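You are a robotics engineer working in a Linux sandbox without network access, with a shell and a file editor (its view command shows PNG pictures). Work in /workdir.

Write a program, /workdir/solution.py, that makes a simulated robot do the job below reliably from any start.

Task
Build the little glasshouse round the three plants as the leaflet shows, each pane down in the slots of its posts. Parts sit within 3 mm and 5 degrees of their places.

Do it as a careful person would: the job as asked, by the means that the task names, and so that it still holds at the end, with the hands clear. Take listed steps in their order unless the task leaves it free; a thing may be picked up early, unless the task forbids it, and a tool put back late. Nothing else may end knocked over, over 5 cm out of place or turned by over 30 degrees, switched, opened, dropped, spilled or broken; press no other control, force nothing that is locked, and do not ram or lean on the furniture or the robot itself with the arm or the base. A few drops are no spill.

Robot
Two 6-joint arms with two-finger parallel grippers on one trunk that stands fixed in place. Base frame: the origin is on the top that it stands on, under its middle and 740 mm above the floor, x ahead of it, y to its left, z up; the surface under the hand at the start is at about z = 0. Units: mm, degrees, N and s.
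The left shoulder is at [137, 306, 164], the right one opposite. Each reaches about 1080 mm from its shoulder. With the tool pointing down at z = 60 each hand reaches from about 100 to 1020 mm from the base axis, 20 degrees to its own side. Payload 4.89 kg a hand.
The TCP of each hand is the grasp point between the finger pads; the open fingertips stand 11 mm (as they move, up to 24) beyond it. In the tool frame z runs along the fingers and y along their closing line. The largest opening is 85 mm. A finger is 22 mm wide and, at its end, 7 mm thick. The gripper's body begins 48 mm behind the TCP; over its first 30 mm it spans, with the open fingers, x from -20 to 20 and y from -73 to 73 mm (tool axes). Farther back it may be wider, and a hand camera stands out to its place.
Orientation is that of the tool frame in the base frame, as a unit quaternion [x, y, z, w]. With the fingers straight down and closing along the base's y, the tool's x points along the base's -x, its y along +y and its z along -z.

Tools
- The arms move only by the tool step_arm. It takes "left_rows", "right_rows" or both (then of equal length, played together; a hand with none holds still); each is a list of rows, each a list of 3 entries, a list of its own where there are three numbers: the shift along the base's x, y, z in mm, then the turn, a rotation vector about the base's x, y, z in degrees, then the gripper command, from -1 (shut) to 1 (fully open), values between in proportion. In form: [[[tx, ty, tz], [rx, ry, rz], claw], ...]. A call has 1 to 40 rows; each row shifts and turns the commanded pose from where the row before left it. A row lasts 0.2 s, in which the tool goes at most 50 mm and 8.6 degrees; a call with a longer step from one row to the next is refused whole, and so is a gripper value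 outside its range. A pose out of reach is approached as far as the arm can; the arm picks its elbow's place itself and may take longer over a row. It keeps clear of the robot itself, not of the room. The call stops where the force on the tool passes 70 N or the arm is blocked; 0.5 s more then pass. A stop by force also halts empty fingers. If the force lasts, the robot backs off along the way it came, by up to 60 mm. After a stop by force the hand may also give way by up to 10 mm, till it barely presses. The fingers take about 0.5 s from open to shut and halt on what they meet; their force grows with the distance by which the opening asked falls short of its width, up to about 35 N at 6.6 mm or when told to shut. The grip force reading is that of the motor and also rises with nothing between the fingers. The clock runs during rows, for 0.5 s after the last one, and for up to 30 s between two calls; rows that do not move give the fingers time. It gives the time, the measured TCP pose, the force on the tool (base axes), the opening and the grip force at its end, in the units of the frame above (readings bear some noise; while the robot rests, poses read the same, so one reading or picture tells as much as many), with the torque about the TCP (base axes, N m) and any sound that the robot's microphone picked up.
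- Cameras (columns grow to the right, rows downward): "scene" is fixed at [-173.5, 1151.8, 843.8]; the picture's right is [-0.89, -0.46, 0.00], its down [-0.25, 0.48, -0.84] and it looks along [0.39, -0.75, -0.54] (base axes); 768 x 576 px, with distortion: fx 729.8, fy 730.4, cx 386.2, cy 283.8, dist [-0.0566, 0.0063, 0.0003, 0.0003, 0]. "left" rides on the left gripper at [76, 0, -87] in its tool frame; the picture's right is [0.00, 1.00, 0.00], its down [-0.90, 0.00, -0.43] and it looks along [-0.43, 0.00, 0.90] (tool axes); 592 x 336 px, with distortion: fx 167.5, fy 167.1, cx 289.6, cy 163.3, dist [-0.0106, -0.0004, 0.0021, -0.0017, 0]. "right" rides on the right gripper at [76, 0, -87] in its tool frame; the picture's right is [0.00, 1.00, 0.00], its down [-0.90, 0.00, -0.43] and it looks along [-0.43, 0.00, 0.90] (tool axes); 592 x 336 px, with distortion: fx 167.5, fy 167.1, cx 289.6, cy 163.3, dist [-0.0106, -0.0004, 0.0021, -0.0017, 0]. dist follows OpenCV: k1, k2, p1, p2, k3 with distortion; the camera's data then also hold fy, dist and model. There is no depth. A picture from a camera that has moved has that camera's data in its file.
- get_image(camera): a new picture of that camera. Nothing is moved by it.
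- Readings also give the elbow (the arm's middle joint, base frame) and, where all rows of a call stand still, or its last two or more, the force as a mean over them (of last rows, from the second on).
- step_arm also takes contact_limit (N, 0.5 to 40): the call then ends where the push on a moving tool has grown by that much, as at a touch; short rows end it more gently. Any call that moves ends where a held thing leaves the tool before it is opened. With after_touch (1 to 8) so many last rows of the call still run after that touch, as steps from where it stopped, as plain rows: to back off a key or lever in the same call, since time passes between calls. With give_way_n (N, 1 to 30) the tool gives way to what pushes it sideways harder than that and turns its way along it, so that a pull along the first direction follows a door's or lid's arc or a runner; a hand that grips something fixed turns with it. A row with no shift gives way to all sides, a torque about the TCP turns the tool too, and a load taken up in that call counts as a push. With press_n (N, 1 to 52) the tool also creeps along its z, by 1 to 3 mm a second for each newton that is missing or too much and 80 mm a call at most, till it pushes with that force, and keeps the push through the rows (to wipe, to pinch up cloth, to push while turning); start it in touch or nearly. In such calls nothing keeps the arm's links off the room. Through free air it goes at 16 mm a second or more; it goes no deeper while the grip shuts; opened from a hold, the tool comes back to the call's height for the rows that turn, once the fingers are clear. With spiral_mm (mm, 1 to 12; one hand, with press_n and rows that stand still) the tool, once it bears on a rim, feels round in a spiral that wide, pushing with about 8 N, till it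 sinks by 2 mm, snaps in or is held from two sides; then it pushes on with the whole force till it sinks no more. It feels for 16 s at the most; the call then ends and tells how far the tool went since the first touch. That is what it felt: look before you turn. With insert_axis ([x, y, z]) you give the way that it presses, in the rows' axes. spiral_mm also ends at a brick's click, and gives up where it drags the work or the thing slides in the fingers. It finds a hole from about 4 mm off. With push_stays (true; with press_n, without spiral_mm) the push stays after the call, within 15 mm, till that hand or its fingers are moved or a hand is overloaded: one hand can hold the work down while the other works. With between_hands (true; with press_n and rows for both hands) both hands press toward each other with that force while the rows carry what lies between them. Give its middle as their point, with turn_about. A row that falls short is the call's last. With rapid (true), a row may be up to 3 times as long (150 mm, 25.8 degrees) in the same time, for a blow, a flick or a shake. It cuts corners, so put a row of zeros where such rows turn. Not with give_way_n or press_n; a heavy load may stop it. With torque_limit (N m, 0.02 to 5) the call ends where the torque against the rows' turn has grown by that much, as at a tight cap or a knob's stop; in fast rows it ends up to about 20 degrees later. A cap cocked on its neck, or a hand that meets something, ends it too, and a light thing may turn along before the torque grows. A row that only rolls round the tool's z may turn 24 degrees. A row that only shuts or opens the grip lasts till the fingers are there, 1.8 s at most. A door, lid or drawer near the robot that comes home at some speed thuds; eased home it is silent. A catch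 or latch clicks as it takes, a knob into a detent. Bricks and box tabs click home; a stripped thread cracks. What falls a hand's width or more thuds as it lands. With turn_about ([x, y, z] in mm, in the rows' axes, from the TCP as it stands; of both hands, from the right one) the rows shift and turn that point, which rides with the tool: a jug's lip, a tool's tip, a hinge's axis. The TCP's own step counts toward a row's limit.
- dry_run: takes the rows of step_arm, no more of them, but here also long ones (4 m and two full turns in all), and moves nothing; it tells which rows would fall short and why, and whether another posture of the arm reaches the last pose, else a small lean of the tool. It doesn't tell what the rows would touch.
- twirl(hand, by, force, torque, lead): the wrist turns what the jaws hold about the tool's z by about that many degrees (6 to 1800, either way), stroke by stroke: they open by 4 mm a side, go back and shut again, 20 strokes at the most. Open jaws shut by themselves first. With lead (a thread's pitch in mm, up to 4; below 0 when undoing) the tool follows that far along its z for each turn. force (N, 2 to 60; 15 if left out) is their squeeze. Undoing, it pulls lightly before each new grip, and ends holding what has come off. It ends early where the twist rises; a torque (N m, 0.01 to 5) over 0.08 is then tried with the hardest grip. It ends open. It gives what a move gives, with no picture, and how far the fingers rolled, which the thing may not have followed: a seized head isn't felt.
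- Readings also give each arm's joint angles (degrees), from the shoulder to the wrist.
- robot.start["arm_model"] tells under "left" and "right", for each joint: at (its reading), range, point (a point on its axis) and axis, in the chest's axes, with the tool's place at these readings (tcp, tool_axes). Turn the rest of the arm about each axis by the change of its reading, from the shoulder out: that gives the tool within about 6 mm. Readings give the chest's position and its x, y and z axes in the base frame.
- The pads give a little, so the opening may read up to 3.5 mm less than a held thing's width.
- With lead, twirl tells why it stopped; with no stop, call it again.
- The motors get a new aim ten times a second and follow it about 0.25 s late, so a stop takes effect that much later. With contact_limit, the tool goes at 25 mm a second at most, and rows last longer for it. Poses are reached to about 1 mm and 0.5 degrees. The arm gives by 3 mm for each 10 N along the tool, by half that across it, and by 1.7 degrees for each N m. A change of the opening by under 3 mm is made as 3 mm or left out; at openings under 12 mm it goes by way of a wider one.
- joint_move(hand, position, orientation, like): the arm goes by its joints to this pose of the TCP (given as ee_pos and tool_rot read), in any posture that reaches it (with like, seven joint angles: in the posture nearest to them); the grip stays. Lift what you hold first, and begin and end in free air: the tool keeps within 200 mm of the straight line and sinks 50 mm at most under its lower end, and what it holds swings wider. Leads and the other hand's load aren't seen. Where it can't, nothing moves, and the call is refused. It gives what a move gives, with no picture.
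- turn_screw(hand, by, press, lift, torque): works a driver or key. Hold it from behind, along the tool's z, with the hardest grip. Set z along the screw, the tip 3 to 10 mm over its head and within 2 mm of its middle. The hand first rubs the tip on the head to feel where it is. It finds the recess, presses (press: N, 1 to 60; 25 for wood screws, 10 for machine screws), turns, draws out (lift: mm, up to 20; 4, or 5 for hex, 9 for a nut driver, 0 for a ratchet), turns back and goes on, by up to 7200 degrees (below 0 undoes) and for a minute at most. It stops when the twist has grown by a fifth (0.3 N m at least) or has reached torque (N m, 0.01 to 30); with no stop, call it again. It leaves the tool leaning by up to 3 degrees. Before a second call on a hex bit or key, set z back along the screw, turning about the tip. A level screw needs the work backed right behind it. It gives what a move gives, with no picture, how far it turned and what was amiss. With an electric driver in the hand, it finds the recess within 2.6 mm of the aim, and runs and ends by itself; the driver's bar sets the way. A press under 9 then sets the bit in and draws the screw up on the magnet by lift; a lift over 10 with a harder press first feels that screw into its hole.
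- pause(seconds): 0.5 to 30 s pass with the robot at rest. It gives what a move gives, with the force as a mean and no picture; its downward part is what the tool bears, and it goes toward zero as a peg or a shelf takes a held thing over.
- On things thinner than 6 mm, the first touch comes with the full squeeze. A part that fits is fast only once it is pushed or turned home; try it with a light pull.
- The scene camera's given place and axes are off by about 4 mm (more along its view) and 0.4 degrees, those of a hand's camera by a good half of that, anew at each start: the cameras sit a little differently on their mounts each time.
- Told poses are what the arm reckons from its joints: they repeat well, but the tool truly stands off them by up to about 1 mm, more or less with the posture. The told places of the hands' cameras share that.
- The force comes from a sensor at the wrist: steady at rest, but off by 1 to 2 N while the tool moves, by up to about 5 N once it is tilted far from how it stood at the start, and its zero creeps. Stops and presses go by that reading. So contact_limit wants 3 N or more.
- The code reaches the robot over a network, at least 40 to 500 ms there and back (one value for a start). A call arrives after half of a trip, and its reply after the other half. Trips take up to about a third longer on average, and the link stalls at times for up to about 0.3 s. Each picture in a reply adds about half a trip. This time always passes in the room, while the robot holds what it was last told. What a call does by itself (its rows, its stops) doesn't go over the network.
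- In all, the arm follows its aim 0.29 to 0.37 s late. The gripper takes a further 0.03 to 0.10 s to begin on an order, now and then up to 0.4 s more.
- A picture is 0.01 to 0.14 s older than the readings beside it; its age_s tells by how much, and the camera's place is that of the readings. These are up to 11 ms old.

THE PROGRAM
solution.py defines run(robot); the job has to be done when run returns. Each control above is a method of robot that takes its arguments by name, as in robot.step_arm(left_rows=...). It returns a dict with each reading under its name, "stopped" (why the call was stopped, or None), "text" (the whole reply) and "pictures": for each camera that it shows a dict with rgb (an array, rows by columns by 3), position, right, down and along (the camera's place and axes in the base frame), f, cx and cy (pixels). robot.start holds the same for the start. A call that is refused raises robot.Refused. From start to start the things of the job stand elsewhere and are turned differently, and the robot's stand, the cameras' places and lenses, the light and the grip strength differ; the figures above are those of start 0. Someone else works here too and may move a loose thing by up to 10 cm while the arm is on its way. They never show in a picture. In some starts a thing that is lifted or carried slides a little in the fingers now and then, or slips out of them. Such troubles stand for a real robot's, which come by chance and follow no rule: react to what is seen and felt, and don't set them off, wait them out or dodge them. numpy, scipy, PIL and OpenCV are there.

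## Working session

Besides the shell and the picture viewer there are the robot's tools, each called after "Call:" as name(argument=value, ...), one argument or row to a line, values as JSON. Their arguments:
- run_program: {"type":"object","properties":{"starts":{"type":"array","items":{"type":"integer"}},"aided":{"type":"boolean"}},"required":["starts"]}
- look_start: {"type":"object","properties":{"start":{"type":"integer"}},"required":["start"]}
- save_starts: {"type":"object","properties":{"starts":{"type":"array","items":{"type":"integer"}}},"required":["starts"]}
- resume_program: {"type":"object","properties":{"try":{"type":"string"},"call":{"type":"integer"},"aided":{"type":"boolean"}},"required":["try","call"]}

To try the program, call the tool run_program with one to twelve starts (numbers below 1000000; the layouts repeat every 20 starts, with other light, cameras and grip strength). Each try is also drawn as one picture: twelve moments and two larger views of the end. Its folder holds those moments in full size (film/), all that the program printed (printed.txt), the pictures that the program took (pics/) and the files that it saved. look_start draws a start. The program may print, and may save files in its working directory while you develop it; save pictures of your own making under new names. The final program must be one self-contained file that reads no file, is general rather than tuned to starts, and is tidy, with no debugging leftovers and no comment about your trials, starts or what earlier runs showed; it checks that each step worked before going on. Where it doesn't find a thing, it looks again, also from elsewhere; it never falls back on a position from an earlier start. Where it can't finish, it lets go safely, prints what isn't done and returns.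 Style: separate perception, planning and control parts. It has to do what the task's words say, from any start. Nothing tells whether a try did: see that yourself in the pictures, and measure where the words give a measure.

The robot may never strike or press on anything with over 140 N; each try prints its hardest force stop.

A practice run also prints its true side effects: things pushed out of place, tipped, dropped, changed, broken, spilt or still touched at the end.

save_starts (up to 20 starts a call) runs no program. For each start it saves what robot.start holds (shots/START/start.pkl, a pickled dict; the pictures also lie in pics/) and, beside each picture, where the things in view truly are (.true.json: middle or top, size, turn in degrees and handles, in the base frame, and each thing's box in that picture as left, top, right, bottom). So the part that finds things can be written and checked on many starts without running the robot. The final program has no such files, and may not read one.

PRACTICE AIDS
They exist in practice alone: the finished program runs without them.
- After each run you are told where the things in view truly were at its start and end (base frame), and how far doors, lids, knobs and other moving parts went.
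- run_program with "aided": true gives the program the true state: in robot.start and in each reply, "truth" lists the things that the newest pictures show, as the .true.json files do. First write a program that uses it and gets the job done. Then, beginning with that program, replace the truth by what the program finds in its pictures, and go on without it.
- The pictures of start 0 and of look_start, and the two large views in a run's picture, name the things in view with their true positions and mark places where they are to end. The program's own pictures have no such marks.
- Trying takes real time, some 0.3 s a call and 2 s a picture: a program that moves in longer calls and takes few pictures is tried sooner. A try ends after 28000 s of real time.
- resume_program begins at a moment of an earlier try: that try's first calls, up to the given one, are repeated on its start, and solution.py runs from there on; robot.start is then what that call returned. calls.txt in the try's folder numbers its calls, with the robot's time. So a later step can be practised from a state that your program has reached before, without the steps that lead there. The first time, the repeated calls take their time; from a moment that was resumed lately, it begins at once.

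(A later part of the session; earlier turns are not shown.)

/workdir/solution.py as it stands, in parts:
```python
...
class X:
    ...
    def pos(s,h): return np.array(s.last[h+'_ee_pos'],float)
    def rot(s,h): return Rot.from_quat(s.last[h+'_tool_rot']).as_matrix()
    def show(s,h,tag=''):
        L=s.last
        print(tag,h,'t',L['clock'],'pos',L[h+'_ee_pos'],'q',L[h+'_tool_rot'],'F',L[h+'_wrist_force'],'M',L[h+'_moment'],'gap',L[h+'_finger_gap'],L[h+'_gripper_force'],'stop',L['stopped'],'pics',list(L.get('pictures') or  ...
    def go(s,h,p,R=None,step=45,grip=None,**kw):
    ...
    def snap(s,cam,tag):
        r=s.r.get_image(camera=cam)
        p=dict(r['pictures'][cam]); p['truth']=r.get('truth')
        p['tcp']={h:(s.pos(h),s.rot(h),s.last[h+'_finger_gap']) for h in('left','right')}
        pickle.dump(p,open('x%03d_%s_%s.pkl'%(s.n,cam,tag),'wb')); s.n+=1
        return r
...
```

```bash
cd /workdir; sed -e "s/'truth'.*//" -e 's/ pics \[\]//' -e 's/ left t/ t/' -e 's/stop None//' runs/004_start1/printed.txt | cut -c1-420
```

```text
go [330 450 200] t 2.4 pos [329.5, 450.6, 199.7] q [-0.001, 1.0, -0.002, 0.001] F [-0.2, -1.7, 0.2] M [0.25, -0.04, 0.01] gap 85.3 0.1 
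zero t 3.5 pos [329.8, 450.6, 200.1] q [-0.001, 1.0, 0.0, 0.0] F [0.1, -0.9, -0.1] M [0.14, 0.02, 0.0] gap 85.3 0.1 
zero t 4.7 pos [329.8, 450.6, 200.1] q [-0.001, 1.0, 0.0, 0.0] F [0.1, -0.9, 0.2] M [0.13, 0.01, 0.0] gap 85.3 0.0 
zero t 5.8 pos [329.8, 450.6, 200.1] q [-0.001, 1.0, 0.0, 0.0] F [0.1, -1.3, 0.4] M [0.18, 0.01, 0.0] gap 85.3 0.0 
zero t 6.9 pos [329.8, 450.6, 200.1] q [-0.001, 1.0, 0.0, 0.0] F [0.1, -1.1, 0.1] M [0.16, 0.0, 0.0] gap 85.3 0.1 
zero3 t 8.4 pos [329.8, 450.6, 200.1] q [-0.001, 1.0, 0.0, 0.0] F [-0.1, -1.3, 0.1] M [0.19, -0.02, 0.0] gap 85.3 0.0 
zero3 t 10.0 pos [329.8, 450.6, 200.1] q [-0.001, 1.0, 0.0, 0.0] F [-0.1, -1.1, 0.2] M [0.16, -0.02, 0.0] gap 85.3 0.0 
zero3 t 11.5 pos [329.8, 450.6, 200.1] q [-0.001, 1.0, 0.0, 0.0] F [0.2, -1.1, 0.2] M [0.16, 0.03, 0.01] gap 85.3 0.0 
x.3 t 12.6 pos [329.8, 450.6, 200.1] q [-0.001, 1.0, 0.0, 0.0] F [0.0, -1.2, 0.5] M [0.18, 0.0, 0.0] gap 85.3 0.0 
x.3 t 13.8 pos [329.8, 450.6, 200.1] q [-0.001, 1.0, 0.0, 0.0] F [0.0, -1.2, 0.4] M [0.17, -0.01, 0.0] gap 85.3 0.0 
x.3 t 14.9 pos [330.9, 450.4, 200.2] q [-0.001, 1.0, 0.0, 0.0] F [0.2, -1.0, 0.0] M [0.14, 0.02, 0.0] gap 85.3 0.1 
x.3 t 16.0 pos [330.8, 450.4, 200.2] q [-0.001, 1.0, 0.0, 0.0] F [0.4, -1.0, 0.0] M [0.15, 0.06, 0.0] gap 85.3 0.0 
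x.3 t 17.1 pos [330.8, 450.4, 200.2] q [-0.001, 1.0, 0.0, 0.0] F [0.7, -0.5, 0.4] M [0.06, 0.1, 0.0] gap 85.3 0.1 
x.3 t 18.3 pos [330.8, 450.4, 200.2] q [-0.001, 1.0, 0.0, 0.0] F [0.5, -1.0, 0.2] M [0.15, 0.07, 0.0] gap 85.3 0.0 
z-5 t 19.4 pos [331.0, 450.2, 194.7] q [-0.001, 1.0, 0.0, 0.0] F [-0.2, -0.8, -0.5] M [0.13, -0.04, 0.01] gap 85.3 0.0 
z-5 t 20.5 pos [331.4, 450.6, 189.8] q [-0.001, 1.0, 0.0, 0.0] F [-0.3, -0.1, 0.1] M [0.02, -0.04, 0.01] gap 85.3 0.1 
z-5 t 21.7 pos [331.5, 450.6, 185.2] q [-0.001, 1.0, 0.0, 0.0] F [0.4, -1.8, 0.1] M [0.26, 0.06, 0.02] gap 85.3 0.0 
z-5 t 22.8 pos [331.4, 450.6, 180.0] q [-0.001, 1.0, 0.0, 0.0] F [0.0, -0.3, 0.2] M [0.05, 0.0, 0.02] gap 85.3 0.1 
z-5 t 23.9 pos [331.5, 450.6, 174.8] q [-0.001, 1.0, 0.0, 0.0] F [0.9, -0.5, 0.1] M [0.08, 0.13, 0.02] gap 85.3 0.0 
z-5 t 25.0 pos [331.7, 450.6, 169.7] q [-0.001, 1.0, 0.0, 0.0] F [0.2, -1.0, -0.8] M [0.15, 0.02, 0.02] gap 85.3 0.0 
z-1x5 t 27.0 pos [331.4, 450.7, 165.2] q [-0.001, 1.0, 0.0, 0.0] F [0.1, -1.6, 0.3] M [0.22, 0.01, 0.01] gap 85.3 0.0 
z-1x5 t 28.9 pos [332.0, 450.7, 159.9] q [-0.001, 1.0, 0.0, 0.0] F [-0.8, -0.7, 0.9] M [0.1, -0.11, 0.02] gap 85.3 0.1 
z-1x5 t 30.8 pos [331.8, 450.6, 154.6] q [-0.001, 1.0, 0.0, 0.0] F [0.0, -0.7, 0.4] M [0.11, 0.0, 0.02] gap 85.3 0.1 
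z-1x5 t 32.8 pos [331.8, 450.6, 150.2] q [-0.001, 1.0, 0.0, 0.0] F [-0.2, -0.5, 0.0] M [0.07, -0.04, 0.02] gap 85.3 0.1 
z+1x5 00 t 35.1 pos [331.8, 450.1, 155.4] q [-0.001, 1.0, 0.0, 0.0] F [0.6, -0.7, -0.9] M [0.1, 0.08, 0.0] gap 85.3 0.0 
z+1x5 00 t 37.4 pos [331.9, 450.2, 159.5] q [-0.001, 1.0, 0.0, 0.0] F [0.3, -0.8, -0.4] M [0.11, 0.04, -0.01] gap 85.3 0.1 
z+1x5 00 t 39.7 pos [331.7, 451.0, 165.1] q [-0.001, 1.0, 0.0, 0.0] F [-0.1, -1.3, -0.1] M [0.19, -0.01, 0.0] gap 85.3 0.1 
z+1x5 00 t 42.0 pos [331.6, 451.1, 169.5] q [-0.001, 1.0, 0.0, 0.0] F [0.0, -0.8, -0.2] M [0.11, 0.01, 0.0] gap 85.3 0.1 
rz.3 t 43.2 pos [331.6, 451.1, 169.5] q [-0.001, 1.0, 0.0, 0.0] F [-0.1, -1.2, -1.0] M [0.17, -0.02, 0.0] gap 85.3 0.0 
rz.3 t 44.3 pos [331.8, 451.1, 170.4] q [-0.005, 1.0, 0.0, 0.0] F [-0.2, -1.7, -0.4] M [0.24, -0.03, 0.0] gap 85.3 0.1 
rz.3 t 45.4 pos [331.8, 451.1, 170.3] q [-0.01, 1.0, 0.0, 0.0] F [-0.3, -2.0, -1.1] M [0.28, -0.05, 0.01] gap 85.3 0.1 
rz.3 t 46.5 pos [331.8, 451.1, 170.3] q [-0.01, 1.0, 0.0, 0.0] F [-0.1, -2.0, -0.8] M [0.29, 0.0, 0.01] gap 85.3 0.0 
z-5 cl t 47.7 pos [331.7, 451.1, 165.2] q [-0.01, 1.0, 0.0, 0.0] F [0.4, -1.2, -0.1] M [0.17, 0.06, 0.01] gap 85.3 0.1 
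z-5 cl t 48.8 pos [331.7, 451.1, 160.0] q [-0.01, 1.0, 0.0, 0.0] F [0.8, 0.1, -0.3] M [-0.01, 0.12, 0.01] gap 85.3 0.1 
z-5 cl t 49.9 pos [331.3, 450.8, 154.6] q [-0.01, 1.0, 0.0, -0.001] F [0.1, 0.0, 0.1] M [0.01, 0.01, 0.02] gap 85.3 0.1 
pause t 51.7 pos [331.5, 451.0, 154.8] q [-0.01, 1.0, 0.0, 0.0] F [0.2, 0.1, 0.4] M [-0.01, 0.02, 0.02] gap 85.3 0.1 
g0.5 t 53.0 pos [331.5, 451.0, 154.7] q [-0.01, 1.0, 0.0, 0.0] F [0.1, -0.3, 0.5] M [0.03, 0.0, 0.01] gap 64.5 0.0 
g0 t 54.8 pos [331.5, 451.0, 154.7] q [-0.01, 1.0, 0.0, 0.0] F [0.3, -0.3, 0.4] M [0.03, 0.03, 0.02] gap 42.4 0.0 
g-0.25 t 56.6 pos [331.5, 451.0, 154.7] q [-0.01, 1.0, 0.0, 0.0] F [0.0, -0.2, 0.2] M [0.01, 0.0, 0.01] gap 32.3 0.0 
g-0.5 t 58.4 pos [331.5, 451.0, 154.7] q [-0.01, 1.0, 0.0, 0.0] F [0.0, 0.1, 0.4] M [-0.01, 0.0, 0.01] gap 21.2 0.0 
g-0.75 t 60.2 pos [331.6, 450.8, 155.4] q [-0.01, 1.0, 0.0, 0.0] F [0.0, -1.2, 0.6] M [0.16, -0.01, 0.01] gap 10.5 0.1 
g-0.9 t 62.0 pos [331.6, 450.8, 155.4] q [-0.01, 1.0, 0.0, 0.0] F [-0.1, -1.2, 0.3] M [0.17, -0.01, 0.02] gap 4.4 0.0 
g-1 t 63.8 pos [331.6, 450.8, 155.3] q [-0.01, 1.0, 0.0, 0.0] F [0.0, -0.8, 0.1] M [0.11, 0.01, 0.01] gap 0.0 28.4 
go [330 450  40] t 65.8 pos [329.4, 449.9, 39.5] q [-0.002, 1.0, -0.003, -0.002] F [0.6, -0.6, 0.7] M [0.09, 0.08, 0.02] gap 0.0 28.2 
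touch-1 t 68.6 pos [329.9, 450.0, 24.2] q [-0.002, 1.0, 0.0, 0.0] F [0.0, -1.6, 0.6] M [0.22, -0.01, 0.02] gap 0.0 27.9 stop stopped in row 10 (left hand): the force on the tool changed by as much as was asked; the commanded pose now lies on the row's line, as far along as the tool got
clock: 68.6

after t 69.8 pos [329.9, 450.0, 24.2] q [-0.002, 1.0, 0.0, 0.0] F [-0.3, -1.4, 0.1] M [0.19, -0.03, 0.02] gap 0.0 28.4 
up10 t 70.9 pos [329.7, 449.8, 33.8] q [-0.002, 1.0, 0.0, 0.001] F [-0.2, -0.6, -0.8] M [0.09, -0.03, 0.01] gap 0.0 28.2 
go [330 450  40] t 72.6 pos [329.7, 449.9, 40.2] q [0.003, 1.0, 0.0, 0.001] F [-0.1, -1.1, -0.3] M [0.15, -0.01, 0.01] gap 12.8 0.0 
touch-0.7 t 75.5 pos [329.9, 449.6, 24.6] q [0.003, 1.0, 0.0, 0.0] F [-0.2, -0.6, 0.6] M [0.09, -0.03, 0.01] gap 12.8 0.0 stop stopped in row 10 (left hand): the force on the tool changed by as much as was asked; the commanded pose now lies on the row's line, as far along as the tool got
clock: 75.5

after t 76.6 pos [330.0, 449.6, 24.6] q [0.003, 1.0, 0.0, 0.001] F [-0.5, -0.9, 0.4] M [0.13, -0.07, 0.01] gap 12.8 0.1 
up10 t 77.7 pos [330.3, 449.6, 34.6] q [0.003, 1.0, 0.001, 0.001] F [0.0, -1.2, -0.9] M [0.17, 0.01, 0.0] gap 12.8 0.1 
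go [330 450  40] t 79.4 pos [330.2, 450.6, 39.3] q [-0.002, 1.0, 0.0, 0.001] F [-0.6, -0.7, -1.2] M [0.1, -0.08, 0.0] gap 20.8 0.0 
touch-0.5 t 82.3 pos [330.2, 450.6, 24.4] q [-0.002, 1.0, 0.0, 0.0] F [0.2, -0.5, 0.8] M [0.08, -0.03, 0.01] gap 20.8 0.0 stop stopped in row 10 (left hand): the force on the tool changed by as much as was asked; the commanded pose now lies on the row's line, as far along as the tool got
clock: 82.3

after t 83.4 pos [330.2, 450.6, 24.4] q [-0.002, 1.0, 0.0, 0.001] F [-0.5, -0.7, 0.4] M [0.09, -0.08, 0.01] gap 20.8 0.1 
up10 t 84.6 pos [329.9, 450.4, 34.2] q [-0.002, 1.0, 0.001, 0.001] F [-0.2, -1.4, -0.2] M [0.2, -0.02, 0.0] gap 20.8 0.0 
go [330 450  40] t 85.7 pos [330.0, 449.4, 40.2] q [-0.002, 1.0, 0.001, -0.004] F [0.5, -1.5, -0.3] M [0.21, 0.08, 0.0] gap 42.8 0.1 
touch0 t 88.7 pos [329.9, 449.7, 22.4] q [-0.002, 1.0, 0.001, -0.004] F [0.3, -0.8, 0.3] M [0.13, 0.0, 0.02] gap 42.8 0.0 stop stopped in row 11 (left hand): the force on the tool changed by as much as was asked; the commanded pose now lies on the row's line, as far along as the tool got
clock: 88.7

after t 89.8 pos [329.9, 449.7, 22.4] q [-0.002, 1.0, 0.001, -0.004] F [0.2, -0.7, 0.7] M [0.09, -0.02, 0.02] gap 42.8 0.2 
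up10 t 90.9 pos [330.2, 450.0, 32.5] q [-0.002, 1.0, -0.003, -0.003] F [-0.4, -1.3, 0.4] M [0.19, -0.05, 0.0] gap 42.8 0.0 
go [330 450  40] t 92.7 pos [330.1, 449.8, 40.3] q [0.002, 1.0, 0.002, 0.002] F [-0.4, -1.2, -1.0] M [0.16, -0.06, 0.01] gap 64.0 0.0 
touch0.5 t 96.0 pos [330.4, 449.9, 18.2] q [0.002, 1.0, 0.001, 0.001] F [0.2, -1.1, 1.3] M [0.19, 0.0, 0.03] gap 64.0 0.1 stop stopped in row 13 (left hand): the force on the tool changed by as much as was asked; the commanded pose now lies on the row's line, as far along as the tool got
clock: 96.0

after t 97.2 pos [330.4, 449.8, 18.2] q [0.002, 1.0, 0.001, 0.001] F [-0.4, -1.2, 1.4] M [0.17, -0.07, 0.03] gap 64.0 0.0 
up10 t 98.3 pos [330.1, 449.7, 27.9] q [0.002, 1.0, 0.002, 0.002] F [0.0, -1.0, -0.8] M [0.14, 0.0, 0.01] gap 64.0 0.1 
go [330 450  40] t 100.0 pos [329.8, 450.6, 40.3] q [0.002, 1.0, -0.002, -0.003] F [-0.7, -0.4, -0.1] M [0.06, -0.09, 0.01] gap 84.8 0.0 
touch1 t 104.2 pos [330.3, 450.5, 11.2] q [0.002, 1.0, -0.001, -0.003] F [0.1, -1.1, 0.7] M [0.18, -0.03, 0.0] gap 85.3 0.7 stop stopped in row 17 (left hand): the force on the tool changed by as much as was asked; the commanded pose now lies on the row's line, as far along as the tool got
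clock: 104.2

after t 105.4 pos [330.3, 450.5, 11.3] q [0.003, 1.0, -0.001, -0.003] F [0.0, -1.2, 1.1] M [0.18, -0.05, -0.01] gap 85.3 0.2 
up10 t 106.5 pos [329.9, 450.2, 20.8] q [0.002, 1.0, -0.002, -0.003] F [-0.7, -0.5, -0.2] M [0.07, -0.09, 0.01] gap 84.8 0.1 
go [330 450 200] t 108.2 pos [329.9, 450.3, 200.4] q [-0.003, 1.0, 0.001, 0.001] F [0.1, -1.0, -0.5] M [0.13, 0.03, 0.01] gap 84.8 0.1 
{'stopped': None, 'text': "left hand would fall short: row 1 (row 1: the arm would meet the robot's body; short by 325.0 mm and 0.0 degrees; no clear posture reaches the last pose from here)", 'left hand would fall short': "row 1 (row 1: the arm would meet the robot's body; short by 325.0 mm and 0.0 degrees; no clear posture reaches the last pose from here)", 
{'stopped': None, 'text': 'left hand would fall short: row 2 (row 2: joint 6 at its end (1 is at the shoulder); short by 2.0 mm and 128.0 degrees; another posture of the arm reaches the last pose)', 'left hand would fall short': 'row 2 (row 2: joint 6 at its end (1 is at the shoulder); short by 2.0 mm and 128.0 degrees; another posture of the arm reaches the last pose)', 
jm t 110.1 pos [330.0, 450.1, 150.3] q [-0.003, 1.0, 0.0, 0.001] F [-0.5, -0.8, -0.6] M [0.11, -0.07, 0.02] gap 84.8 0.0 
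jm t 111.3 pos [329.9, 450.0, 150.3] q [-0.003, 1.0, 0.001, 0.001] F [-0.5, -0.7, -0.8] M [0.09, -0.06, 0.02] gap 84.8 0.1 
jm t 112.4 pos [329.9, 450.0, 150.3] q [-0.003, 1.0, 0.001, 0.001] F [-0.5, -0.8, -0.5] M [0.1, -0.07, 0.02] gap 84.8 0.0 
```

```bash
cd /workdir; cat > dev/p1.py <<'E'
import numpy as np, pickle, math
from scipy.spatial.transform import Rotation as Rot
DOWN=np.diag([-1.,1.,-1.])
def Rz(a): return Rot.from_euler('z',a,degrees=True).as_matrix()
def Ry(a): return Rot.from_euler('y',a,degrees=True).as_matrix()
def down(yaw,pitch=0): return Rz(yaw)@Ry(-pitch)@DOWN
def wrap(a,p=360): return (a+p/2)%p-p/2
class G: last=None; n=0; truth=None
class Arm:
    def __init__(s,robot,h):
        s.r=robot; s.h=h; s.p=s.pos(); s.yaw=0.; s.pitch=0.; s.R=s.rot(); s.g=1.
        s.side=1 if h=='left' else -1
    def pos(s): return np.array(G.last[s.h+'_ee_pos'],float)
    def rot(s): return Rot.from_quat(G.last[s.h+'_tool_rot']).as_matrix()
    def gap(s): return G.last[s.h+'_finger_gap']
    def heading(s,p):
        d=np.array(p[:2])-[60,420*s.side]
        return math.degrees(math.atan2(d[1],d[0])+s.side*math.asin(min(1,133.3/np.linalg.norm(d))))
    def near(s,p,yaw,per):
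        h=s.heading(p); return h+wrap(yaw-h,per)
    def show(s,tag=''):
        L=G.last;h=s.h
        print(tag,h[0],'t',L['clock'],'cmd',np.round(s.p,1),'pos',L[h+'_ee_pos'],'dR',np.round(Rot.from_matrix(s.rot()@s.R.T).as_rotvec(degrees=True),1),'F',L[h+'_wrist_force'],'M',L[h+'_moment'],'gap',L[h+'_finger_gap'],L[h+'_gripper_force'],L['stopped'] or '',[(k,v) for k,v in L.items() if not k.startswith(('left_','right_','chest','left joints','right joints')) and k not in('stopped','text','clock','truth','pictures')] or '')
    def call(s,rows,tag,**kw):
        G.last=s.r.step_arm(**{s.h+'_rows':rows},**kw); s.show(tag)
    def go(s,p,yaw=None,pitch=0,step=40,gap=None,tag='go',hold=0,**kw):
        if gap is not None: s.g=max(-1,min(1,gap/42.6-1))
        yaw=s.yaw if yaw is None else yaw
        p=np.array(p,float); d=p-s.p
        n=int(max(1,math.ceil(np.linalg.norm(d)/step),math.ceil((abs(yaw-s.yaw)+abs(pitch-s.pitch))/8)))
        rows=[];R=s.R
        for i in range(1,n+1):
            R2=down(s.yaw+(yaw-s.yaw)*i/n,s.pitch+(pitch-s.pitch)*i/n)
            rows.append([list(d/n),list(Rot.from_matrix(R2@R.T).as_rotvec(degrees=True)),s.g]); R=R2
        rows+=[[[0,0,0],[0,0,0],s.g]]*hold
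        p0=s.p; s.p=p; s.R=R; s.yaw=yaw; s.pitch=pitch
        for k in range(0,len(rows),40):
            s.call(rows[k:k+40],tag,**kw)
            if G.last['stopped']:
                if 'as much as was asked' in G.last['stopped']:
                    u=d/np.linalg.norm(d); s.p=p0+u*((s.pos()-p0)@u)
                else: s.p=s.pos()
                return True
        if np.linalg.norm(s.pos()-s.p)>8: print('SHORT',G.last['text']); s.p=s.pos(); s.R=s.rot()
        return False
    def grip(s,gap):
        s.g=max(-1,min(1,gap/42.6-1)); s.call([[[0,0,0],[0,0,0],s.g]],'grip')
    def up(s,z,**kw): s.go([s.p[0],s.p[1],z],pitch=s.pitch,**kw)
    def spiral(s,mm,f):
        s.call([[[0,0,0],[0,0,0],s.g]]*2,'spiral',press_n=f,spiral_mm=mm); s.p=s.pos()
        print('   ',[l for l in G.last['text'].split('\n') if not l.startswith(('left_','right_','chest'))])
def snap(robot,cam,tag):
    r=robot.get_image(camera=cam)
    p=dict(r['pictures'][cam]); p['truth']=r.get('truth')
    p['tcp']={h:(np.array(G.last[h+'_ee_pos']),Rot.from_quat(G.last[h+'_tool_rot']).as_matrix(),G.last[h+'_finger_gap']) for h in('left','right')}
    pickle.dump(p,open('x%03d_%s_%s.pkl'%(G.n,cam,tag),'wb')); G.n+=1
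    return r['truth']
def find(T,name,near=None):
    L=[t for t in T if name in t['name'] and 'holder' not in t['name']]
    if near is not None: L.sort(key=lambda t:np.linalg.norm(np.array(t['centre'][:2])-near[:2]))
    return L
def run(robot):
    G.last=robot.start
    L=Arm(robot,'left'); R=Arm(robot,'right')
    H=270
    L.up(330); R.up(330)
    R.go([420,-380,330],0); L.go([420,380,330],0)
    T=snap(robot,'scene','s')
    for t in snap(robot,'left','s')+snap(robot,'right','s'):
        if not any(t['name']==u['name'] and t['centre']==u['centre'] for u in T): T.append(t)
    def relook(a,t,tag):
        c=find(snap(robot,a.h,tag),t['name'],np.array(t['centre']))
        if c and c[0]['centre']!=t['centre']: print('MOVED',t['name'],t['centre'],c[0]['centre'])
        return c[0] if c else t
    def report(a,name,tag):
        c=find(snap(robot,a.h,tag),name,a.pos())
        if c: print('   HELD',name,np.round(a.rot().T@(np.array(c[0]['centre'])-a.pos()),1),'c',c[0]['centre'],'yaw',c[0]['yaw'],'tilt',c[0]['tilt'],c[0]['foot_top_z'])
    pl=find(T,'plinth')[0]
    def at(x,y): return np.array(pl['centre'])*[1,1,0]+Rz(pl['yaw'])@[x,y,0]
    for yaw in(-60,30,120):
        c=at(0,0); L.go(c+Rz(yaw)@[30,0,200],yaw) ; pl=relook(L,pl,'cal')
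    for name,x in(('houseleek',-52),('haworthia',0),('small red-tipped',52)):
        t=find(T,'small' if 0 else name); t=[u for u in t if 'small' in u['name']][0]
        c=np.array(t['centre'])
        obs=[np.array(u['centre'][:2]) for u in T if u is not t and('post' in u['name'] or 'pane' in u['name'] or 'small' in u['name'] or 'roof' in u['name'])]+[np.array([650,y]) for y in range(-300,200,40)]+[np.array([0,0]),np.array([60,420])]
        def score(y): return min(np.linalg.norm(o-(c[:2]+(Rz(y)@q)[:2])) for o in obs for q in([0,50,0],[0,-50,0],[-80,0,0]))
        hd=L.heading(c); yaw=max(np.arange(hd-140,hd+140,10),key=lambda y:min(score(y),90)-0.01*abs(y-hd))
        L.go([c[0],c[1],200],yaw,gap=62); t=relook(L,t,'pot'); c=np.array(t['centre'])
        L.go([c[0],c[1],200]); L.up(100); snap(robot,'left','potnear'); L.up(40); L.grip(39); report(L,t['name'],'potheld')
        L.up(200); report(L,t['name'],'potheld')
        q=at(x,0); L.go(q+[0,0,200],L.near(q,pl['yaw'],180)); report(L,t['name'],'potheld'); pl=relook(L,pl,'pl'); q=at(x,0)
        L.go(q+[0,0,75],hold=1);report(L,t['name'],'potheld')
        L.up(40,step=2,contact_limit=4,tag='touch'); L.grip(62); L.up(120); report(L,t['name'],'potdone'); L.up(200)
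    for t,(x,y) in zip(find(T,'corner post'),[(-85,-55),(85,-55),(85,55),(-85,55)]):
        c=np.array(t['centre']); L.up(H); L.go([c[0],c[1],H],L.near(c,t['yaw'],180),gap=40); t=relook(L,t,'post'); c=np.array(t['centre'])
        L.go([c[0],c[1],H],L.near(c,t['yaw'],180)); L.up(170); snap(robot,'left','postnear'); L.up(108,hold=1); L.grip(0); report(L,'post','postheld')
        L.up(135,step=10); L.up(H); report(L,'post','postheld')
        q=at(x,y); L.go(q+[0,0,H],L.near(q,pl['yaw'],180)); report(L,'post','postheld'); pl=relook(L,pl,'pl'); q=at(x,y)
        L.go(q+[0,0,133],hold=1); report(L,'post','postheld')
        L.up(100,step=2,contact_limit=5,tag='touch')
        if L.pos()[2]>113: L.spiral(5,10)
        L.grip(40); L.up(170); report(L,'post','postdone')
    for t,(x,y,d) in zip(find(T,'long pane')+find(T,'short pane'),[(0,-55,0),(0,55,0),(-85,0,90),(85,0,90)]):
        c=np.array(t['centre']); L.up(H); L.go([c[0],c[1],H],L.near(c,t['yaw'],180),gap=24); t=relook(L,t,'pane'); c=np.array(t['centre'])-Rz(t['yaw'])@[0,2,0]
        L.go([c[0],c[1],H],L.near(c,t['yaw'],180)); L.up(150); snap(robot,'left','panenear'); L.up(97,hold=1); L.grip(0); report(L,'pane','paneheld')
        L.up(125,step=10); L.up(H); report(L,'pane','paneheld')
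        q=at(x,y); L.go(q+[0,0,H],L.near(q,pl['yaw']+d,180)); report(L,'pane','paneheld'); pl=relook(L,pl,'pl'); q=at(x,y)
        L.go(q+[0,0,234],hold=1); report(L,'pane','paneheld')
        L.up(200,step=2,contact_limit=5,tag='touch')
        if L.pos()[2]>205: L.spiral(5,8)
        L.up(105,step=4,contact_limit=8,tag='touch')
        L.grip(24); L.up(170); report(L,'pane','panedone')
    L.up(H); L.go([420,420,330],0,gap=85)
    t=find(T,'eaves')[0]; c=np.array(t['centre']); yaw=R.near(c,t['yaw'],180)
    R.go([c[0],c[1],H],yaw,gap=36); t=relook(R,t,'frame'); c=np.array(t['centre']); yaw=R.near(c,t['yaw'],180)
    s=1 if (Rz(yaw)@[0,1,0])@(c-[60,-420,0])>0 else -1
    g=c+Rz(yaw)@[0,55*s,0]; R.go([g[0],g[1],H],yaw); R.up(80); snap(robot,'right','framenear'); R.up(26.5,hold=1); R.grip(0); report(R,'eaves','frameheld')
    R.up(50,step=10); R.up(H); report(R,'eaves','frameheld')
    q=at(0,0); yaw=R.near(q,pl['yaw'],180); R.go(q+Rz(yaw)@[0,55*s,H],yaw); report(R,'eaves','frameheld')
    R.up(172,hold=1); report(R,'eaves','frameheld'); snap(robot,'scene','frame')
    R.up(140,step=2,contact_limit=6,tag='touch')
    if R.pos()[2]>154: R.spiral(5,10)
    R.grip(36); R.up(210); report(R,'eaves','framedone')
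    t=find(T,'roof')[0]; c=np.array(t['centre']); yaw=R.near(c,t['yaw'],180)
    R.up(H);R.go([c[0],c[1],H],yaw,gap=40); t=relook(R,t,'roof'); c=np.array(t['centre']); yaw=R.near(c,t['yaw'],180)
    R.go([c[0],c[1],H],yaw); R.up(130); snap(robot,'right','roofnear'); R.up(85,hold=1); R.grip(0); report(R,'roof','roofheld')
    R.up(110,step=10); R.up(H); report(R,'roof','roofheld')
    q=at(0,0); R.go(q+[0,0,H],R.near(q,pl['yaw'],180)); report(R,'roof','roofheld')
    R.up(240,hold=1); report(R,'roof','roofheld')
    R.up(205,step=2,contact_limit=6,tag='touch')
    R.grip(40); R.up(290); report(R,'roof','roofdone')
    R.go([420,-380,330],0,gap=85); snap(robot,'scene','end')
E
cp dev/p1.py solution.py
```

```text
(no output)
```

Call:
run_program(
  starts=[3],
  aided=true,
)

```text
start 3: the program ran to its end; ended at 431 s after 295 calls; force stops 0; side effects: none; picture: runs/005_start3/film.png
truly, at the start (base frame, mm): slate plinth middle [351.0, 5.0, 12.0], turned -94.0 degrees; small maroon houseleek middle [507.0, 30.0, 31.0], turned -84.0 degrees; small spiky haworthia middle [620.0, 227.0, 33.0], turned -61.0 degrees; small red-tipped echeveria middle [527.0, -55.0, 29.0], turned -1.0 degrees; corner post middle [437.0, 377.0, 70.0], turned -80.0 degrees; corner post middle [445.0, 327.0, 70.0], turned -80.0 degrees; corner post middle [454.0, 278.0, 70.0], turned -80.0 degrees; corner post middle [462.0, 229.0, 70.0], turned -80.0 degrees; long pane middle [338.0, 216.0, 56.0], turned -118.0 degrees; long pane middle [303.0, 235.0, 56.0], turned -118.0 degrees; short pane middle [268.0, 254.0, 56.0], turned -118.0 degrees; short pane middle [232.0, 273.0, 56.0], turned -118.0 degrees; eaves frame middle [257.0, -241.0, 8.0],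 turned 170.0 degrees; gabled roof middle [496.0, -254.0, 39.0], turned -91.0 degrees; glasshouse leaflet middle [686.0, -80.0, 133.0], turned -90.0 degrees; potted ball-shaped echeveria middle [717.0, 425.0, 42.0], turned -88.0 degrees
truly, at the end (base frame, mm): slate plinth middle [351.0, 4.0, 12.0], turned -94.0 degrees; small maroon houseleek middle [355.0, 56.0, 37.0], turned -108.0 degrees; small spiky haworthia middle [351.0, 5.0, 39.0], turned -104.0 degrees; small red-tipped echeveria middle [347.0, -47.0, 35.0], turned -172.0 degrees; corner post middle [302.0, 37.0, 34.0], turned -163.0 degrees; corner post middle [291.0, -76.0, 69.0], turned -94.0 degrees; corner post middle [400.0, -84.0, 69.0], turned -94.0 degrees; corner post middle [412.0, 86.0, 69.0], turned -94.0 degrees; long pane middle [165.0, -28.0, 2.0], turned 93.0 degrees; long pane middle [484.0, -74.0, 2.0], turned 86.0 degrees; short pane middle [370.0, 179.0, 15.0], turned -119.0 degrees; short pane middle [345.0, -81.0, 74.0], turned 176.0 degrees; eaves frame middle [352.0, 4.0, 132.0], turned -94.0 degrees; gabled roof middle [432.0, -314.0, 39.0], turned -90.0 degrees; corner post holder middle [448.0, 303.0, 11.0], turned -80.0 degrees; pane holder middle [285.0, 244.0, 11.0], turned -119.0 degrees
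D eaves [ -0.3 -55.1  78.2] c [352.0, 4.0, 132.0] yaw -94.0 tilt 0 [124.0, 140.0]
go r t 406.7 cmd [296.1   7.8 270. ] pos [296.9, 7.8, 269.8] dR [ 0.   0.  -0.1] F [0.4, -0.2, -0.2] M [0.04, 0.07, -0.01] gap 36.3 0.0  
go r t 409.2 cmd [ 496. -254.  270.] pos [496.8, -254.5, 270.1] dR [-0.1  0.2 -0.5] F [-0.2, -0.1, 0.4] M [0.01, -0.02, 0.0] gap 40.5 0.0  
MOVED gabled roof [496.0, -254.0, 39.0] [496.0, -256.0, 39.0]
go r t 410.2 cmd [ 496. -256.  270.] pos [496.9, -256.1, 269.5] dR [-0.2  0.2 -0.3] F [0.1, 0.3, 0.3] M [-0.05, 0.01, 0.0] gap 40.5 0.0  
go r t 411.7 cmd [ 496. -256.  130.] pos [497.2, -256.1, 129.9] dR [-0.3  0.2 -0.3] F [0.2, -0.3, 0.7] M [0.06, 0.04, 0.01] gap 40.5 0.1  
go r t 413.2 cmd [ 496. -256.   85.] pos [496.5, -256.2, 85.0] dR [-0.3  0.2 -0.3] F [0.4, -0.1, 0.6] M [0.02, 0.05, 0.01] gap 40.5 0.0  
grip r t 414.3 cmd [ 496. -256.   85.] pos [496.5, -256.2, 84.9] dR [-0.3  0.2  0.2] F [0.4, -0.1, 0.4] M [0.01, 0.06, 0.0] gap 0.0 27.7  
   HELD roof [57.4 64.5 46.4] c [432.0, -314.0, 39.0] yaw -90.0 tilt 0 [0.0, 78.0]
go r t 415.7 cmd [ 496. -256.  110.] pos [496.7, -256.2, 109.8] dR [-0.2  0.1  0.2] F [0.0, -0.1, 0.0] M [0.01, 0.01, -0.01] gap 0.0 27.3  
go r t 417.2 cmd [ 496. -256.  270.] pos [496.4, -256.1, 270.0] dR [-0.2  0.1  0.2] F [0.5, 0.0, 0.1] M [0.01, 0.09, -0.01] gap 0.0 26.8  
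   HELD roof [ 56.7  64.2 231.3] c [432.0, -314.0, 39.0] yaw -90.0 tilt 0 [0.0, 78.0]
go r t 419.8 cmd [351.   4. 270.] pos [351.5, 4.1, 269.8] dR [-0.2  0.1 -0.2] F [0.4, 0.0, 0.3] M [0.0, 0.06, 0.0] gap 0.0 27.1  
   HELD roof [ 310.3 -103.9  232. ] c [432.0, -314.0, 39.0] yaw -90.0 tilt 0 [0.0, 78.0]
go r t 421.1 cmd [351.   4. 240.] pos [351.9, 4.1, 240.3] dR [-0.2  0.  -0.2] F [0.2, -0.1, 0.2] M [0.01, 0.03, -0.01] gap 0.0 27.1  
   HELD roof [ 310.8 -103.2  202.2] c [432.0, -314.0, 39.0] yaw -90.0 tilt 0 [0.0, 78.0]
touch r t 425.5 cmd [351.   4. 205.] pos [351.9, 4.2, 206.0] dR [-0.2  0.  -0.2] F [0.4, -0.2, 0.4] M [0.03, 0.07, -0.01] gap 0.0 27.7  
grip r t 426.6 cmd [351.   4. 205.] pos [351.9, 4.2, 206.0] dR [-0.2  0.  -0.2] F [0.2, -0.2, 0.5] M [0.04, 0.04, -0.01] gap 39.9 0.1  
go r t 428.0 cmd [351.   4. 290.] pos [351.6, 4.1, 290.6] dR [-0.2  0.  -0.2] F [0.0, -0.3, -0.5] M [0.04, 0.0, 0.0] gap 39.9 0.0  
   HELD roof [ 310.6 -103.5  252.5] c [432.0, -314.0, 39.0] yaw -90.0 tilt 0 [0.0, 78.0]
go r t 431.0 cmd [ 420. -380.  330.] pos [420.7, -379.9, 330.6] dR [ 0.1  0.3 -0.2] F [0.1, -0.1, -0.3] M [0.01, 0.01, 0.01] gap 84.9 0.1
```

```bash
cd /workdir; grep -v '^go .*[0-9]  *$' runs/005_start3/printed.txt | sed -e 's/cmd \[[^]]*\] //' -e 's/the force on the tool changed.*/TOUCH/' -e 's/dR \[[^]]*\]//' -e 's/ M \[[^]]*\]//' | cut -c1-330 | head -130
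```

```text
grip l t 27.3 pos [506.4, 30.0, 40.2]  F [-0.2, -0.3, 0.1] gap 43.2 18.2  
   HELD small maroon houseleek [ 0.2 -0.3  9.2] c [506.0, 30.0, 31.0] yaw -83.0 tilt 0 [0.0, 62.0]
   HELD small maroon houseleek [-0.3 -0.6  9.5] c [506.0, 30.0, 191.0] yaw -83.0 tilt 0 [160.0, 222.0]
   HELD small maroon houseleek [ 0.1 -0.   9.5] c [354.0, 57.0, 191.0] yaw -109.0 tilt 0 [160.0, 222.0]
   HELD small maroon houseleek [ 0.5 -0.6  9.3] c [354.0, 57.0, 66.0] yaw -109.0 tilt 0 [35.0, 97.0]
touch l t 36.8 pos [354.6, 56.5, 46.7]  F [-0.3, 0.0, 0.8] gap 43.2 18.3 stopped in row 17 (left hand): TOUCH
grip l t 37.9 pos [354.6, 56.5, 46.7]  F [-0.3, 0.0, 0.0] gap 62.1 0.0  
   HELD small maroon houseleek [-0.9 -0.5 83. ] c [354.0, 56.0, 37.0] yaw -108.0 tilt 0 [6.0, 68.0]
grip l t 47.2 pos [620.2, 227.0, 40.0]  F [-0.3, 0.0, 0.6] gap 43.2 17.5  
   HELD small spiky haworthia [ 0.1 -0.2  7. ] c [620.0, 227.0, 33.0] yaw -62.0 tilt 0 [0.0, 65.0]
   HELD small spiky haworthia [ 0.  -0.4  7.3] c [619.0, 227.0, 193.0] yaw -62.0 tilt 0 [160.0, 225.0]
   HELD small spiky haworthia [ 0.1 -0.2  7.8] c [350.0, 5.0, 192.0] yaw -99.0 tilt 0 [160.0, 225.0]
   HELD small spiky haworthia [0.4 0.1 7.3] c [351.0, 6.0, 68.0] yaw -103.0 tilt 0 [35.0, 100.0]
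touch l t 58.5 pos [351.0, 5.3, 46.7]  F [0.2, 0.4, 1.2] gap 42.9 18.1 stopped in row 17 (left hand): TOUCH
grip l t 59.6 pos [351.0, 5.3, 46.6]  F [-0.1, 0.4, 0.8] gap 62.1 0.1  
   HELD small spiky haworthia [-0.3  0.1 81.1] c [351.0, 5.0, 39.0] yaw -104.0 tilt 0 [6.0, 71.0]
grip l t 71.8 pos [527.3, -54.5, 40.5]  F [-0.1, 0.0, 0.2] gap 42.9 17.2  
   HELD small red-tipped echeveria [ 0.6  0.2 11.5] c [527.0, -55.0, 29.0] yaw -1.0 tilt 0 [0.0, 59.0]
   HELD small red-tipped echeveria [ 0.8  0.5 10.8] c [526.0, -55.0, 190.0] yaw -1.0 tilt 0 [160.0, 219.0]
   HELD small red-tipped echeveria [ 0.8 -0.5 10.8] c [346.0, -45.0, 189.0] yaw -171.0 tilt 0 [159.0, 218.0]
   HELD small red-tipped echeveria [ 0.8  0.  10.6] c [347.0, -45.0, 65.0] yaw -171.0 tilt 0 [35.0, 94.0]
touch l t 83.8 pos [346.7, -46.6, 56.1]  F [0.2, -0.9, -0.5] gap 42.9 17.5 stopped in row 13 (left hand): TOUCH
grip l t 84.9 pos [346.7, -45.5, 56.3]  F [0.3, -0.1, -0.1] gap 62.1 0.1  
   HELD small red-tipped echeveria [-1.4  0.9 84.7] c [347.0, -47.0, 35.0] yaw -172.0 tilt 0 [6.0, 65.0]
grip l t 99.2 pos [436.3, 379.7, 108.3]  F [-0.1, 0.0, 1.1] gap 20.1 37.2  
   HELD post [ 2.8 -0.2 38.3] c [437.0, 377.0, 70.0] yaw -80.0 tilt 0 [7.0, 133.0]
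   HELD post [ 3.4  0.2 38.7] c [436.0, 376.0, 232.0] yaw -80.0 tilt 0 [169.0, 295.0]
   HELD post [ 3.6 -0.1 38.7] c [302.0, 100.0, 232.0] yaw 86.0 tilt 0 [169.0, 295.0]
   HELD post [ 3.  -0.6 40.8] c [301.0, 100.0, 93.0] yaw 86.0 tilt 0 [30.0, 156.0]
touch l t 111.8 pos [301.7, 97.0, 127.4]  F [0.2, 0.2, 0.6] gap 20.1 36.2 stopped in row 6 (left hand): TOUCH
spiral l t 129.1 pos [306.5, 94.1, 126.6]  F [-3.8, 3.7, 7.4] gap 20.1 36.7  [('the left tool went since the first touch', [4.8, -2.6, -0.7])]
    ['clock: 129.1', "left joints allow a turn about the tool's z of: [110.0, -230.0]", 'the left tool went since the first touch: [4.8, -2.6, -0.7]']
grip l t 130.6 pos [306.5, 94.0, 126.5]  F [-0.3, 0.3, 0.3] gap 39.9 0.0  
   HELD post [-57.2  -3.  134.3] c [301.0, 36.0, 34.0] yaw 167.0 tilt 90 [24.0, 44.0]
grip l t 140.4 pos [446.2, 326.4, 105.7]  F [0.1, 0.4, 0.2] gap 20.1 36.6  
   HELD post [ 0.4 -0.  35.7] c [446.0, 327.0, 70.0] yaw -80.0 tilt 0 [7.0, 133.0]
   HELD post [ 0.6 -0.4 38. ] c [445.0, 327.0, 231.0] yaw -80.0 tilt 0 [168.0, 294.0]
   HELD post [ 0.4  0.3 38.6] c [291.0, -76.0, 229.0] yaw -94.0 tilt 0 [165.0, 292.0]
   HELD post [ 1.2 -0.7 39.6] c [291.0, -75.0, 92.0] yaw -94.0 tilt 0 [29.0, 155.0]
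touch l t 150.7 pos [291.0, -76.4, 123.5]  F [-0.2, -0.6, -1.5] gap 20.1 37.0 stopped in row 7 (left hand): TOUCH
spiral l t 169.1 pos [290.1, -78.5, 107.3]  F [1.9, -1.1, 5.7] gap 20.1 36.3  [('the left tool went since the first touch', [-1.1, -1.5, -1.0])]
    ['clock: 169.1', "left joints allow a turn about the tool's z of: [130.0, -210.0]", 'the left tool went since the first touch: [-1.1, -1.5, -1.0]']
grip l t 170.6 pos [290.1, -78.5, 107.3]  F [0.3, -0.3, -0.3] gap 39.9 0.0  
   HELD post [ 1.3  1.2 97.9] c [290.0, -76.0, 69.0] yaw -94.0 tilt 0 [6.0, 132.0]
grip l t 180.8 pos [452.5, 278.4, 105.1]  F [0.4, -0.4, 1.2] gap 20.1 37.0  
   HELD post [-0.3 -0.5 35.1] c [452.0, 278.0, 70.0] yaw -80.0 tilt 0 [7.0, 133.0]
   HELD post [-0.6  0.3 34.5] c [453.0, 278.0, 233.0] yaw -80.0 tilt 0 [169.0, 296.0]
   HELD post [-1.   0.4 34.7] c [399.0, -85.0, 232.0] yaw -94.0 tilt 0 [169.0, 295.0]
   HELD post [-0.8 -0.4 35.1] c [398.0, -84.0, 95.0] yaw -94.0 tilt 0 [32.0, 158.0]
touch l t 191.0 pos [399.7, -83.7, 118.9]  F [1.2, 0.1, -1.1] gap 20.1 37.0 stopped in row 8 (left hand): TOUCH
spiral l t 209.3 pos [402.3, -84.9, 103.7]  F [-2.1, 0.5, 9.6] gap 20.1 36.6  [('the left tool went since the first touch', [2.7, -0.9, -0.6])]
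    ['clock: 209.3', "left joints allow a turn about the tool's z of: [120.0, -220.0]", 'the left tool went since the first touch: [2.7, -0.9, -0.6]']
grip l t 210.9 pos [402.3, -84.7, 103.6]  F [0.6, -0.1, -0.3] gap 39.9 0.0  
   HELD post [ 0.1 -0.9 97.1] c [400.0, -84.0, 69.0] yaw -94.0 tilt 0 [6.0, 132.0]
grip l t 220.9 pos [462.9, 228.9, 103.6]  F [0.4, 0.1, 1.2] gap 20.1 36.8  
   HELD post [ 0.1 -0.2 33.6] c [462.0, 229.0, 70.0] yaw -80.0 tilt 1 [7.0, 133.0]
   HELD post [-0.1  0.4 33.3] c [462.0, 229.0, 233.0] yaw -80.0 tilt 1 [169.0, 296.0]
   HELD post [ 0.3  0.2 33.8] c [412.0, 86.0, 232.0] yaw -94.0 tilt 1 [169.0, 296.0]
MOVED slate plinth [351.0, 5.0, 12.0] [351.0, 4.0, 12.0]
   HELD post [-0.3  0.1 33.3] c [412.0, 85.0, 96.0] yaw -94.0 tilt 1 [33.0, 159.0]
touch l t 231.6 pos [413.1, 85.1, 102.8]  F [1.9, 0.3, 1.2] gap 20.1 36.8 stopped in row 17 (left hand): TOUCH
grip l t 232.7 pos [413.0, 85.1, 102.8]  F [0.7, 0.0, 0.6] gap 39.9 0.1  
   HELD post [ -0.7   1.1 101.6] c [412.0, 85.0, 69.0] yaw -94.0 tilt 0 [6.0, 132.0]
grip l t 244.8 pos [336.2, 217.9, 96.9]  F [0.0, 0.4, 0.4] gap 3.9 32.8  
   HELD pane [ 0.7  0.5 40.9] c [336.0, 217.0, 56.0] yaw -118.0 tilt 1 [6.0, 105.0]
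   HELD pane [ 1.   0.6 41.5] c [336.0, 217.0, 228.0] yaw -118.0 tilt 1 [179.0, 278.0]
   HELD pane [ 1.2  0.1 41.2] c [296.0, 9.0, 228.0] yaw 86.0 tilt 1 [178.0, 277.0]
   HELD pane [ 1.   0.3 41.6] c [296.0, 9.0, 192.0] yaw 86.0 tilt 1 [143.0, 242.0]
touch l t 258.1 pos [296.5, 7.9, 199.3]  F [1.1, -0.7, -0.2] gap 3.9 33.4  
touch l t 262.4 pos [297.2, 8.0, 134.7]  F [0.9, -0.8, 1.1] gap 3.9 32.9 stopped in row 19 (left hand): TOUCH
grip l t 263.5 pos [297.2, 8.0, 134.7]  F [0.5, -0.5, 0.3] gap 24.0 0.0  
   HELD pane [ 0.6 -0.1 76.3] c [295.0, 9.0, 94.0] yaw 86.0 tilt 0 [44.0, 143.0]
grip l t 275.7 pos [300.7, 236.6, 97.1]  F [0.6, -0.1, 0.4] gap 3.9 32.7  
   HELD pane [ 0.3  0.1 41.1] c [301.0, 236.0, 56.0] yaw -118.0 tilt 1 [6.0, 105.0]
   HELD pane [ 0.4  0.2 41.8] c [301.0, 236.0, 228.0] yaw -118.0 tilt 1 [178.0, 278.0]
   HELD pane [ 0.   0.5 41.4] c [404.0, 1.0, 228.0] yaw 86.0 tilt 1 [178.0, 277.0]
   HELD pane [-0.1  0.1 41.9] c [404.0, 1.0, 192.0] yaw 86.0 tilt 1 [142.0, 241.0]
touch l t 287.2 pos [405.3, 0.6, 222.8]  F [0.6, 0.1, 1.4] gap 3.9 33.3 stopped in row 8 (left hand): TOUCH
spiral l t 296.0 pos [405.9, 2.3, 209.2]  F [0.4, -0.6, 0.8] gap 3.9 32.9 stopped in row 2 (left hand): it sank and bears again, or is held from two sides; the commanded pose is now the measured one [('the left tool went since the first touch', [0.4, 2.0, -13.8]), ('stopped in row 2 (left hand)', 'it sank and bears again, or is 
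    ['clock: 296.0', "left joints allow a turn about the tool's z of: [110.0, -230.0]", 'the left tool went since the first touch: [0.4, 2.0, -13.8]', 'stopped in row 2 (left hand): it sank and bears again, or is held from two sides; the commanded pose is now the measured one']
touch l t 297.3 pos [406.4, 2.6, 207.8]  F [0.7, -0.5, 0.3] gap 3.9 32.9 stopped in row 3 (left hand): TOUCH
grip l t 298.4 pos [406.3, 2.6, 207.7]  F [0.7, -0.9, -0.2] gap 24.0 0.1  
   HELD pane [-4.3  3.5 54. ] c [407.0, -10.0, 117.0] yaw 92.0 tilt 55 [24.0, 210.0]
grip l t 310.3 pos [265.9, 255.0, 97.2]  F [-0.7, 0.5, 0.2] gap 3.9 33.1  
   HELD pane [ 6.   0.7 40.8] c [266.0, 255.0, 56.0] yaw -118.0 tilt 1 [6.0, 105.0]
   HELD pane [ 6.3  0.5 41.1] c [266.0, 255.0, 228.0] yaw -118.0 tilt 1 [179.0, 278.0]
   HELD pane [ 6.3  0.6 41.3] c [357.0, 88.0, 228.0] yaw 176.0 tilt 1 [179.0, 278.0]
   HELD pane [ 6.3  0.8 41.1] c [357.0, 88.0, 192.0] yaw 176.0 tilt 1 [142.0, 242.0]
touch l t 319.6 pos [357.4, 88.5, 223.2]  F [-0.4, -1.0, 0.5] gap 3.9 32.5 stopped in row 8 (left hand): TOUCH
spiral l t 336.9 pos [355.5, 84.1, 222.5]  F [-0.2, -0.7, 7.1] gap 3.9 32.5  [('the left tool went since the first touch', [-2.0, -3.7, -0.4]), ('heard', 'thud')]
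    ['clock: 336.9', "left joints allow a turn about the tool's z of: [200.0, -140.0]", 'the left tool went since the first touch: [-2.0, -3.7, -0.4]', 'heard: thud']
touch l t 338.1 pos [355.6, 83.6, 221.4]  F [0.1, -0.7, 0.3] gap 3.9 33.0 stopped in row 3 (left hand): TOUCH
grip l t 339.2 pos [355.6, 84.4, 221.7]  F [0.1, -0.5, -0.1] gap 24.0 0.1  
   HELD pane [ 15.   98.4 153. ] c [370.0, 179.0, 15.0] yaw -118.0 tilt 74 [0.0, 30.0]
MOVED short pane [232.0, 273.0, 56.0] [233.0, 272.0, 56.0]
grip l t 349.1 pos [231.0, 273.2, 97.2]  F [0.3, -0.2, -0.5] gap 3.9 33.0  
   HELD pane [ 5.9 -0.2 40.8] c [232.0, 273.0, 56.0] yaw -119.0 tilt 1 [6.0, 105.0]
   HELD pane [ 6.3  0.4 40.9] c [231.0, 273.0, 228.0] yaw -119.0 tilt 1 [178.0, 278.0]
   HELD pane [ 5.6  0.1 41.3] c [345.0, -82.0, 227.0] yaw 175.0 tilt 1 [177.0, 277.0]
   HELD pane [ 6.5  0.6 41.2] c [345.0, -81.0, 192.0] yaw 175.0 tilt 1 [142.0, 241.0]
touch l t 358.6 pos [345.2, -80.9, 223.1]  F [-0.8, -0.4, 0.9] gap 3.9 32.7 stopped in row 8 (left hand): TOUCH
spiral l t 374.7 pos [353.0, -78.7, 143.2]  F [-0.1, -0.7, 0.2] gap 3.9 33.2  [('the left tool went since the first touch', [7.5, 2.5, -80.0])]
    ['clock: 374.7', "left joints allow a turn about the tool's z of: [210.0, -130.0]", 'the left tool went since the first touch: [7.5, 2.5, -80.0]']
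touch l t 377.1 pos [352.7, -78.9, 117.9]  F [-0.9, -0.4, 1.3] gap 3.9 32.3 stopped in row 9 (left hand): TOUCH
grip l t 378.2 pos [353.8, -78.9, 117.9]  F [0.1, -0.6, 0.5] gap 24.0 0.1  
   HELD pane [16.3 -0.8 94.8] c [345.0, -81.0, 74.0] yaw 176.0 tilt 0 [24.0, 123.0]
grip r t 391.5 pos [266.8, -186.5, 26.8]  F [0.2, 0.0, 0.2] gap 12.0 37.3  
   HELD eaves [ -0.7 -55.2  18.9] c [258.0, -241.0, 8.0] yaw 170.0 tilt 0 [0.0, 16.0]
   HELD eaves [  0.5 -54.6  19.3] c [257.0, -240.0, 251.0] yaw 170.0 tilt 0 [243.0, 260.0]
   HELD eaves [ -0.1 -55.4  19. ] c [352.0, 4.0, 251.0] yaw -94.0 tilt 0 [243.0, 260.0]
   HELD eaves [ -0.1 -55.4  18.1] c [352.0, 4.0, 154.0] yaw -94.0 tilt 0 [145.0, 162.0]
touch r t 403.3 pos [297.1, 8.2, 150.5]  F [0.0, -0.2, 0.8] gap 12.0 37.0 stopped in row 14 (right hand): TOUCH
grip r t 404.4 pos [297.2, 8.3, 150.5]  F [0.3, -0.2, 0.2] gap 36.3 0.0  
   HELD eaves [ -0.3 -55.1  78.2] c [352.0, 4.0, 132.0] yaw -94.0 tilt 0 [124.0, 140.0]
MOVED gabled roof [496.0, -254.0, 39.0] [496.0, -256.0, 39.0]
grip r t 414.3 pos [496.5, -256.2, 84.9]  F [0.4, -0.1, 0.4] gap 0.0 27.7  
   HELD roof [57.4 64.5 46.4] c [432.0, -314.0, 39.0] yaw -90.0 tilt 0 [0.0, 78.0]
   HELD roof [ 56.7  64.2 231.3] c [432.0, -314.0, 39.0] yaw -90.0 tilt 0 [0.0, 78.0]
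   HELD roof [ 310.3 -103.9  232. ] c [432.0, -314.0, 39.0] yaw -90.0 tilt 0 [0.0, 78.0]
   HELD roof [ 310.8 -103.2  202.2] c [432.0, -314.0, 39.0] yaw -90.0 tilt 0 [0.0, 78.0]
touch r t 425.5 pos [351.9, 4.2, 206.0]  F [0.4, -0.2, 0.4] gap 0.0 27.7  
grip r t 426.6 pos [351.9, 4.2, 206.0]  F [0.2, -0.2, 0.5] gap 39.9 0.1  
   HELD roof [ 310.6 -103.5  252.5] c [432.0, -314.0, 39.0] yaw -90.0 tilt 0 [0.0, 78.0]
```

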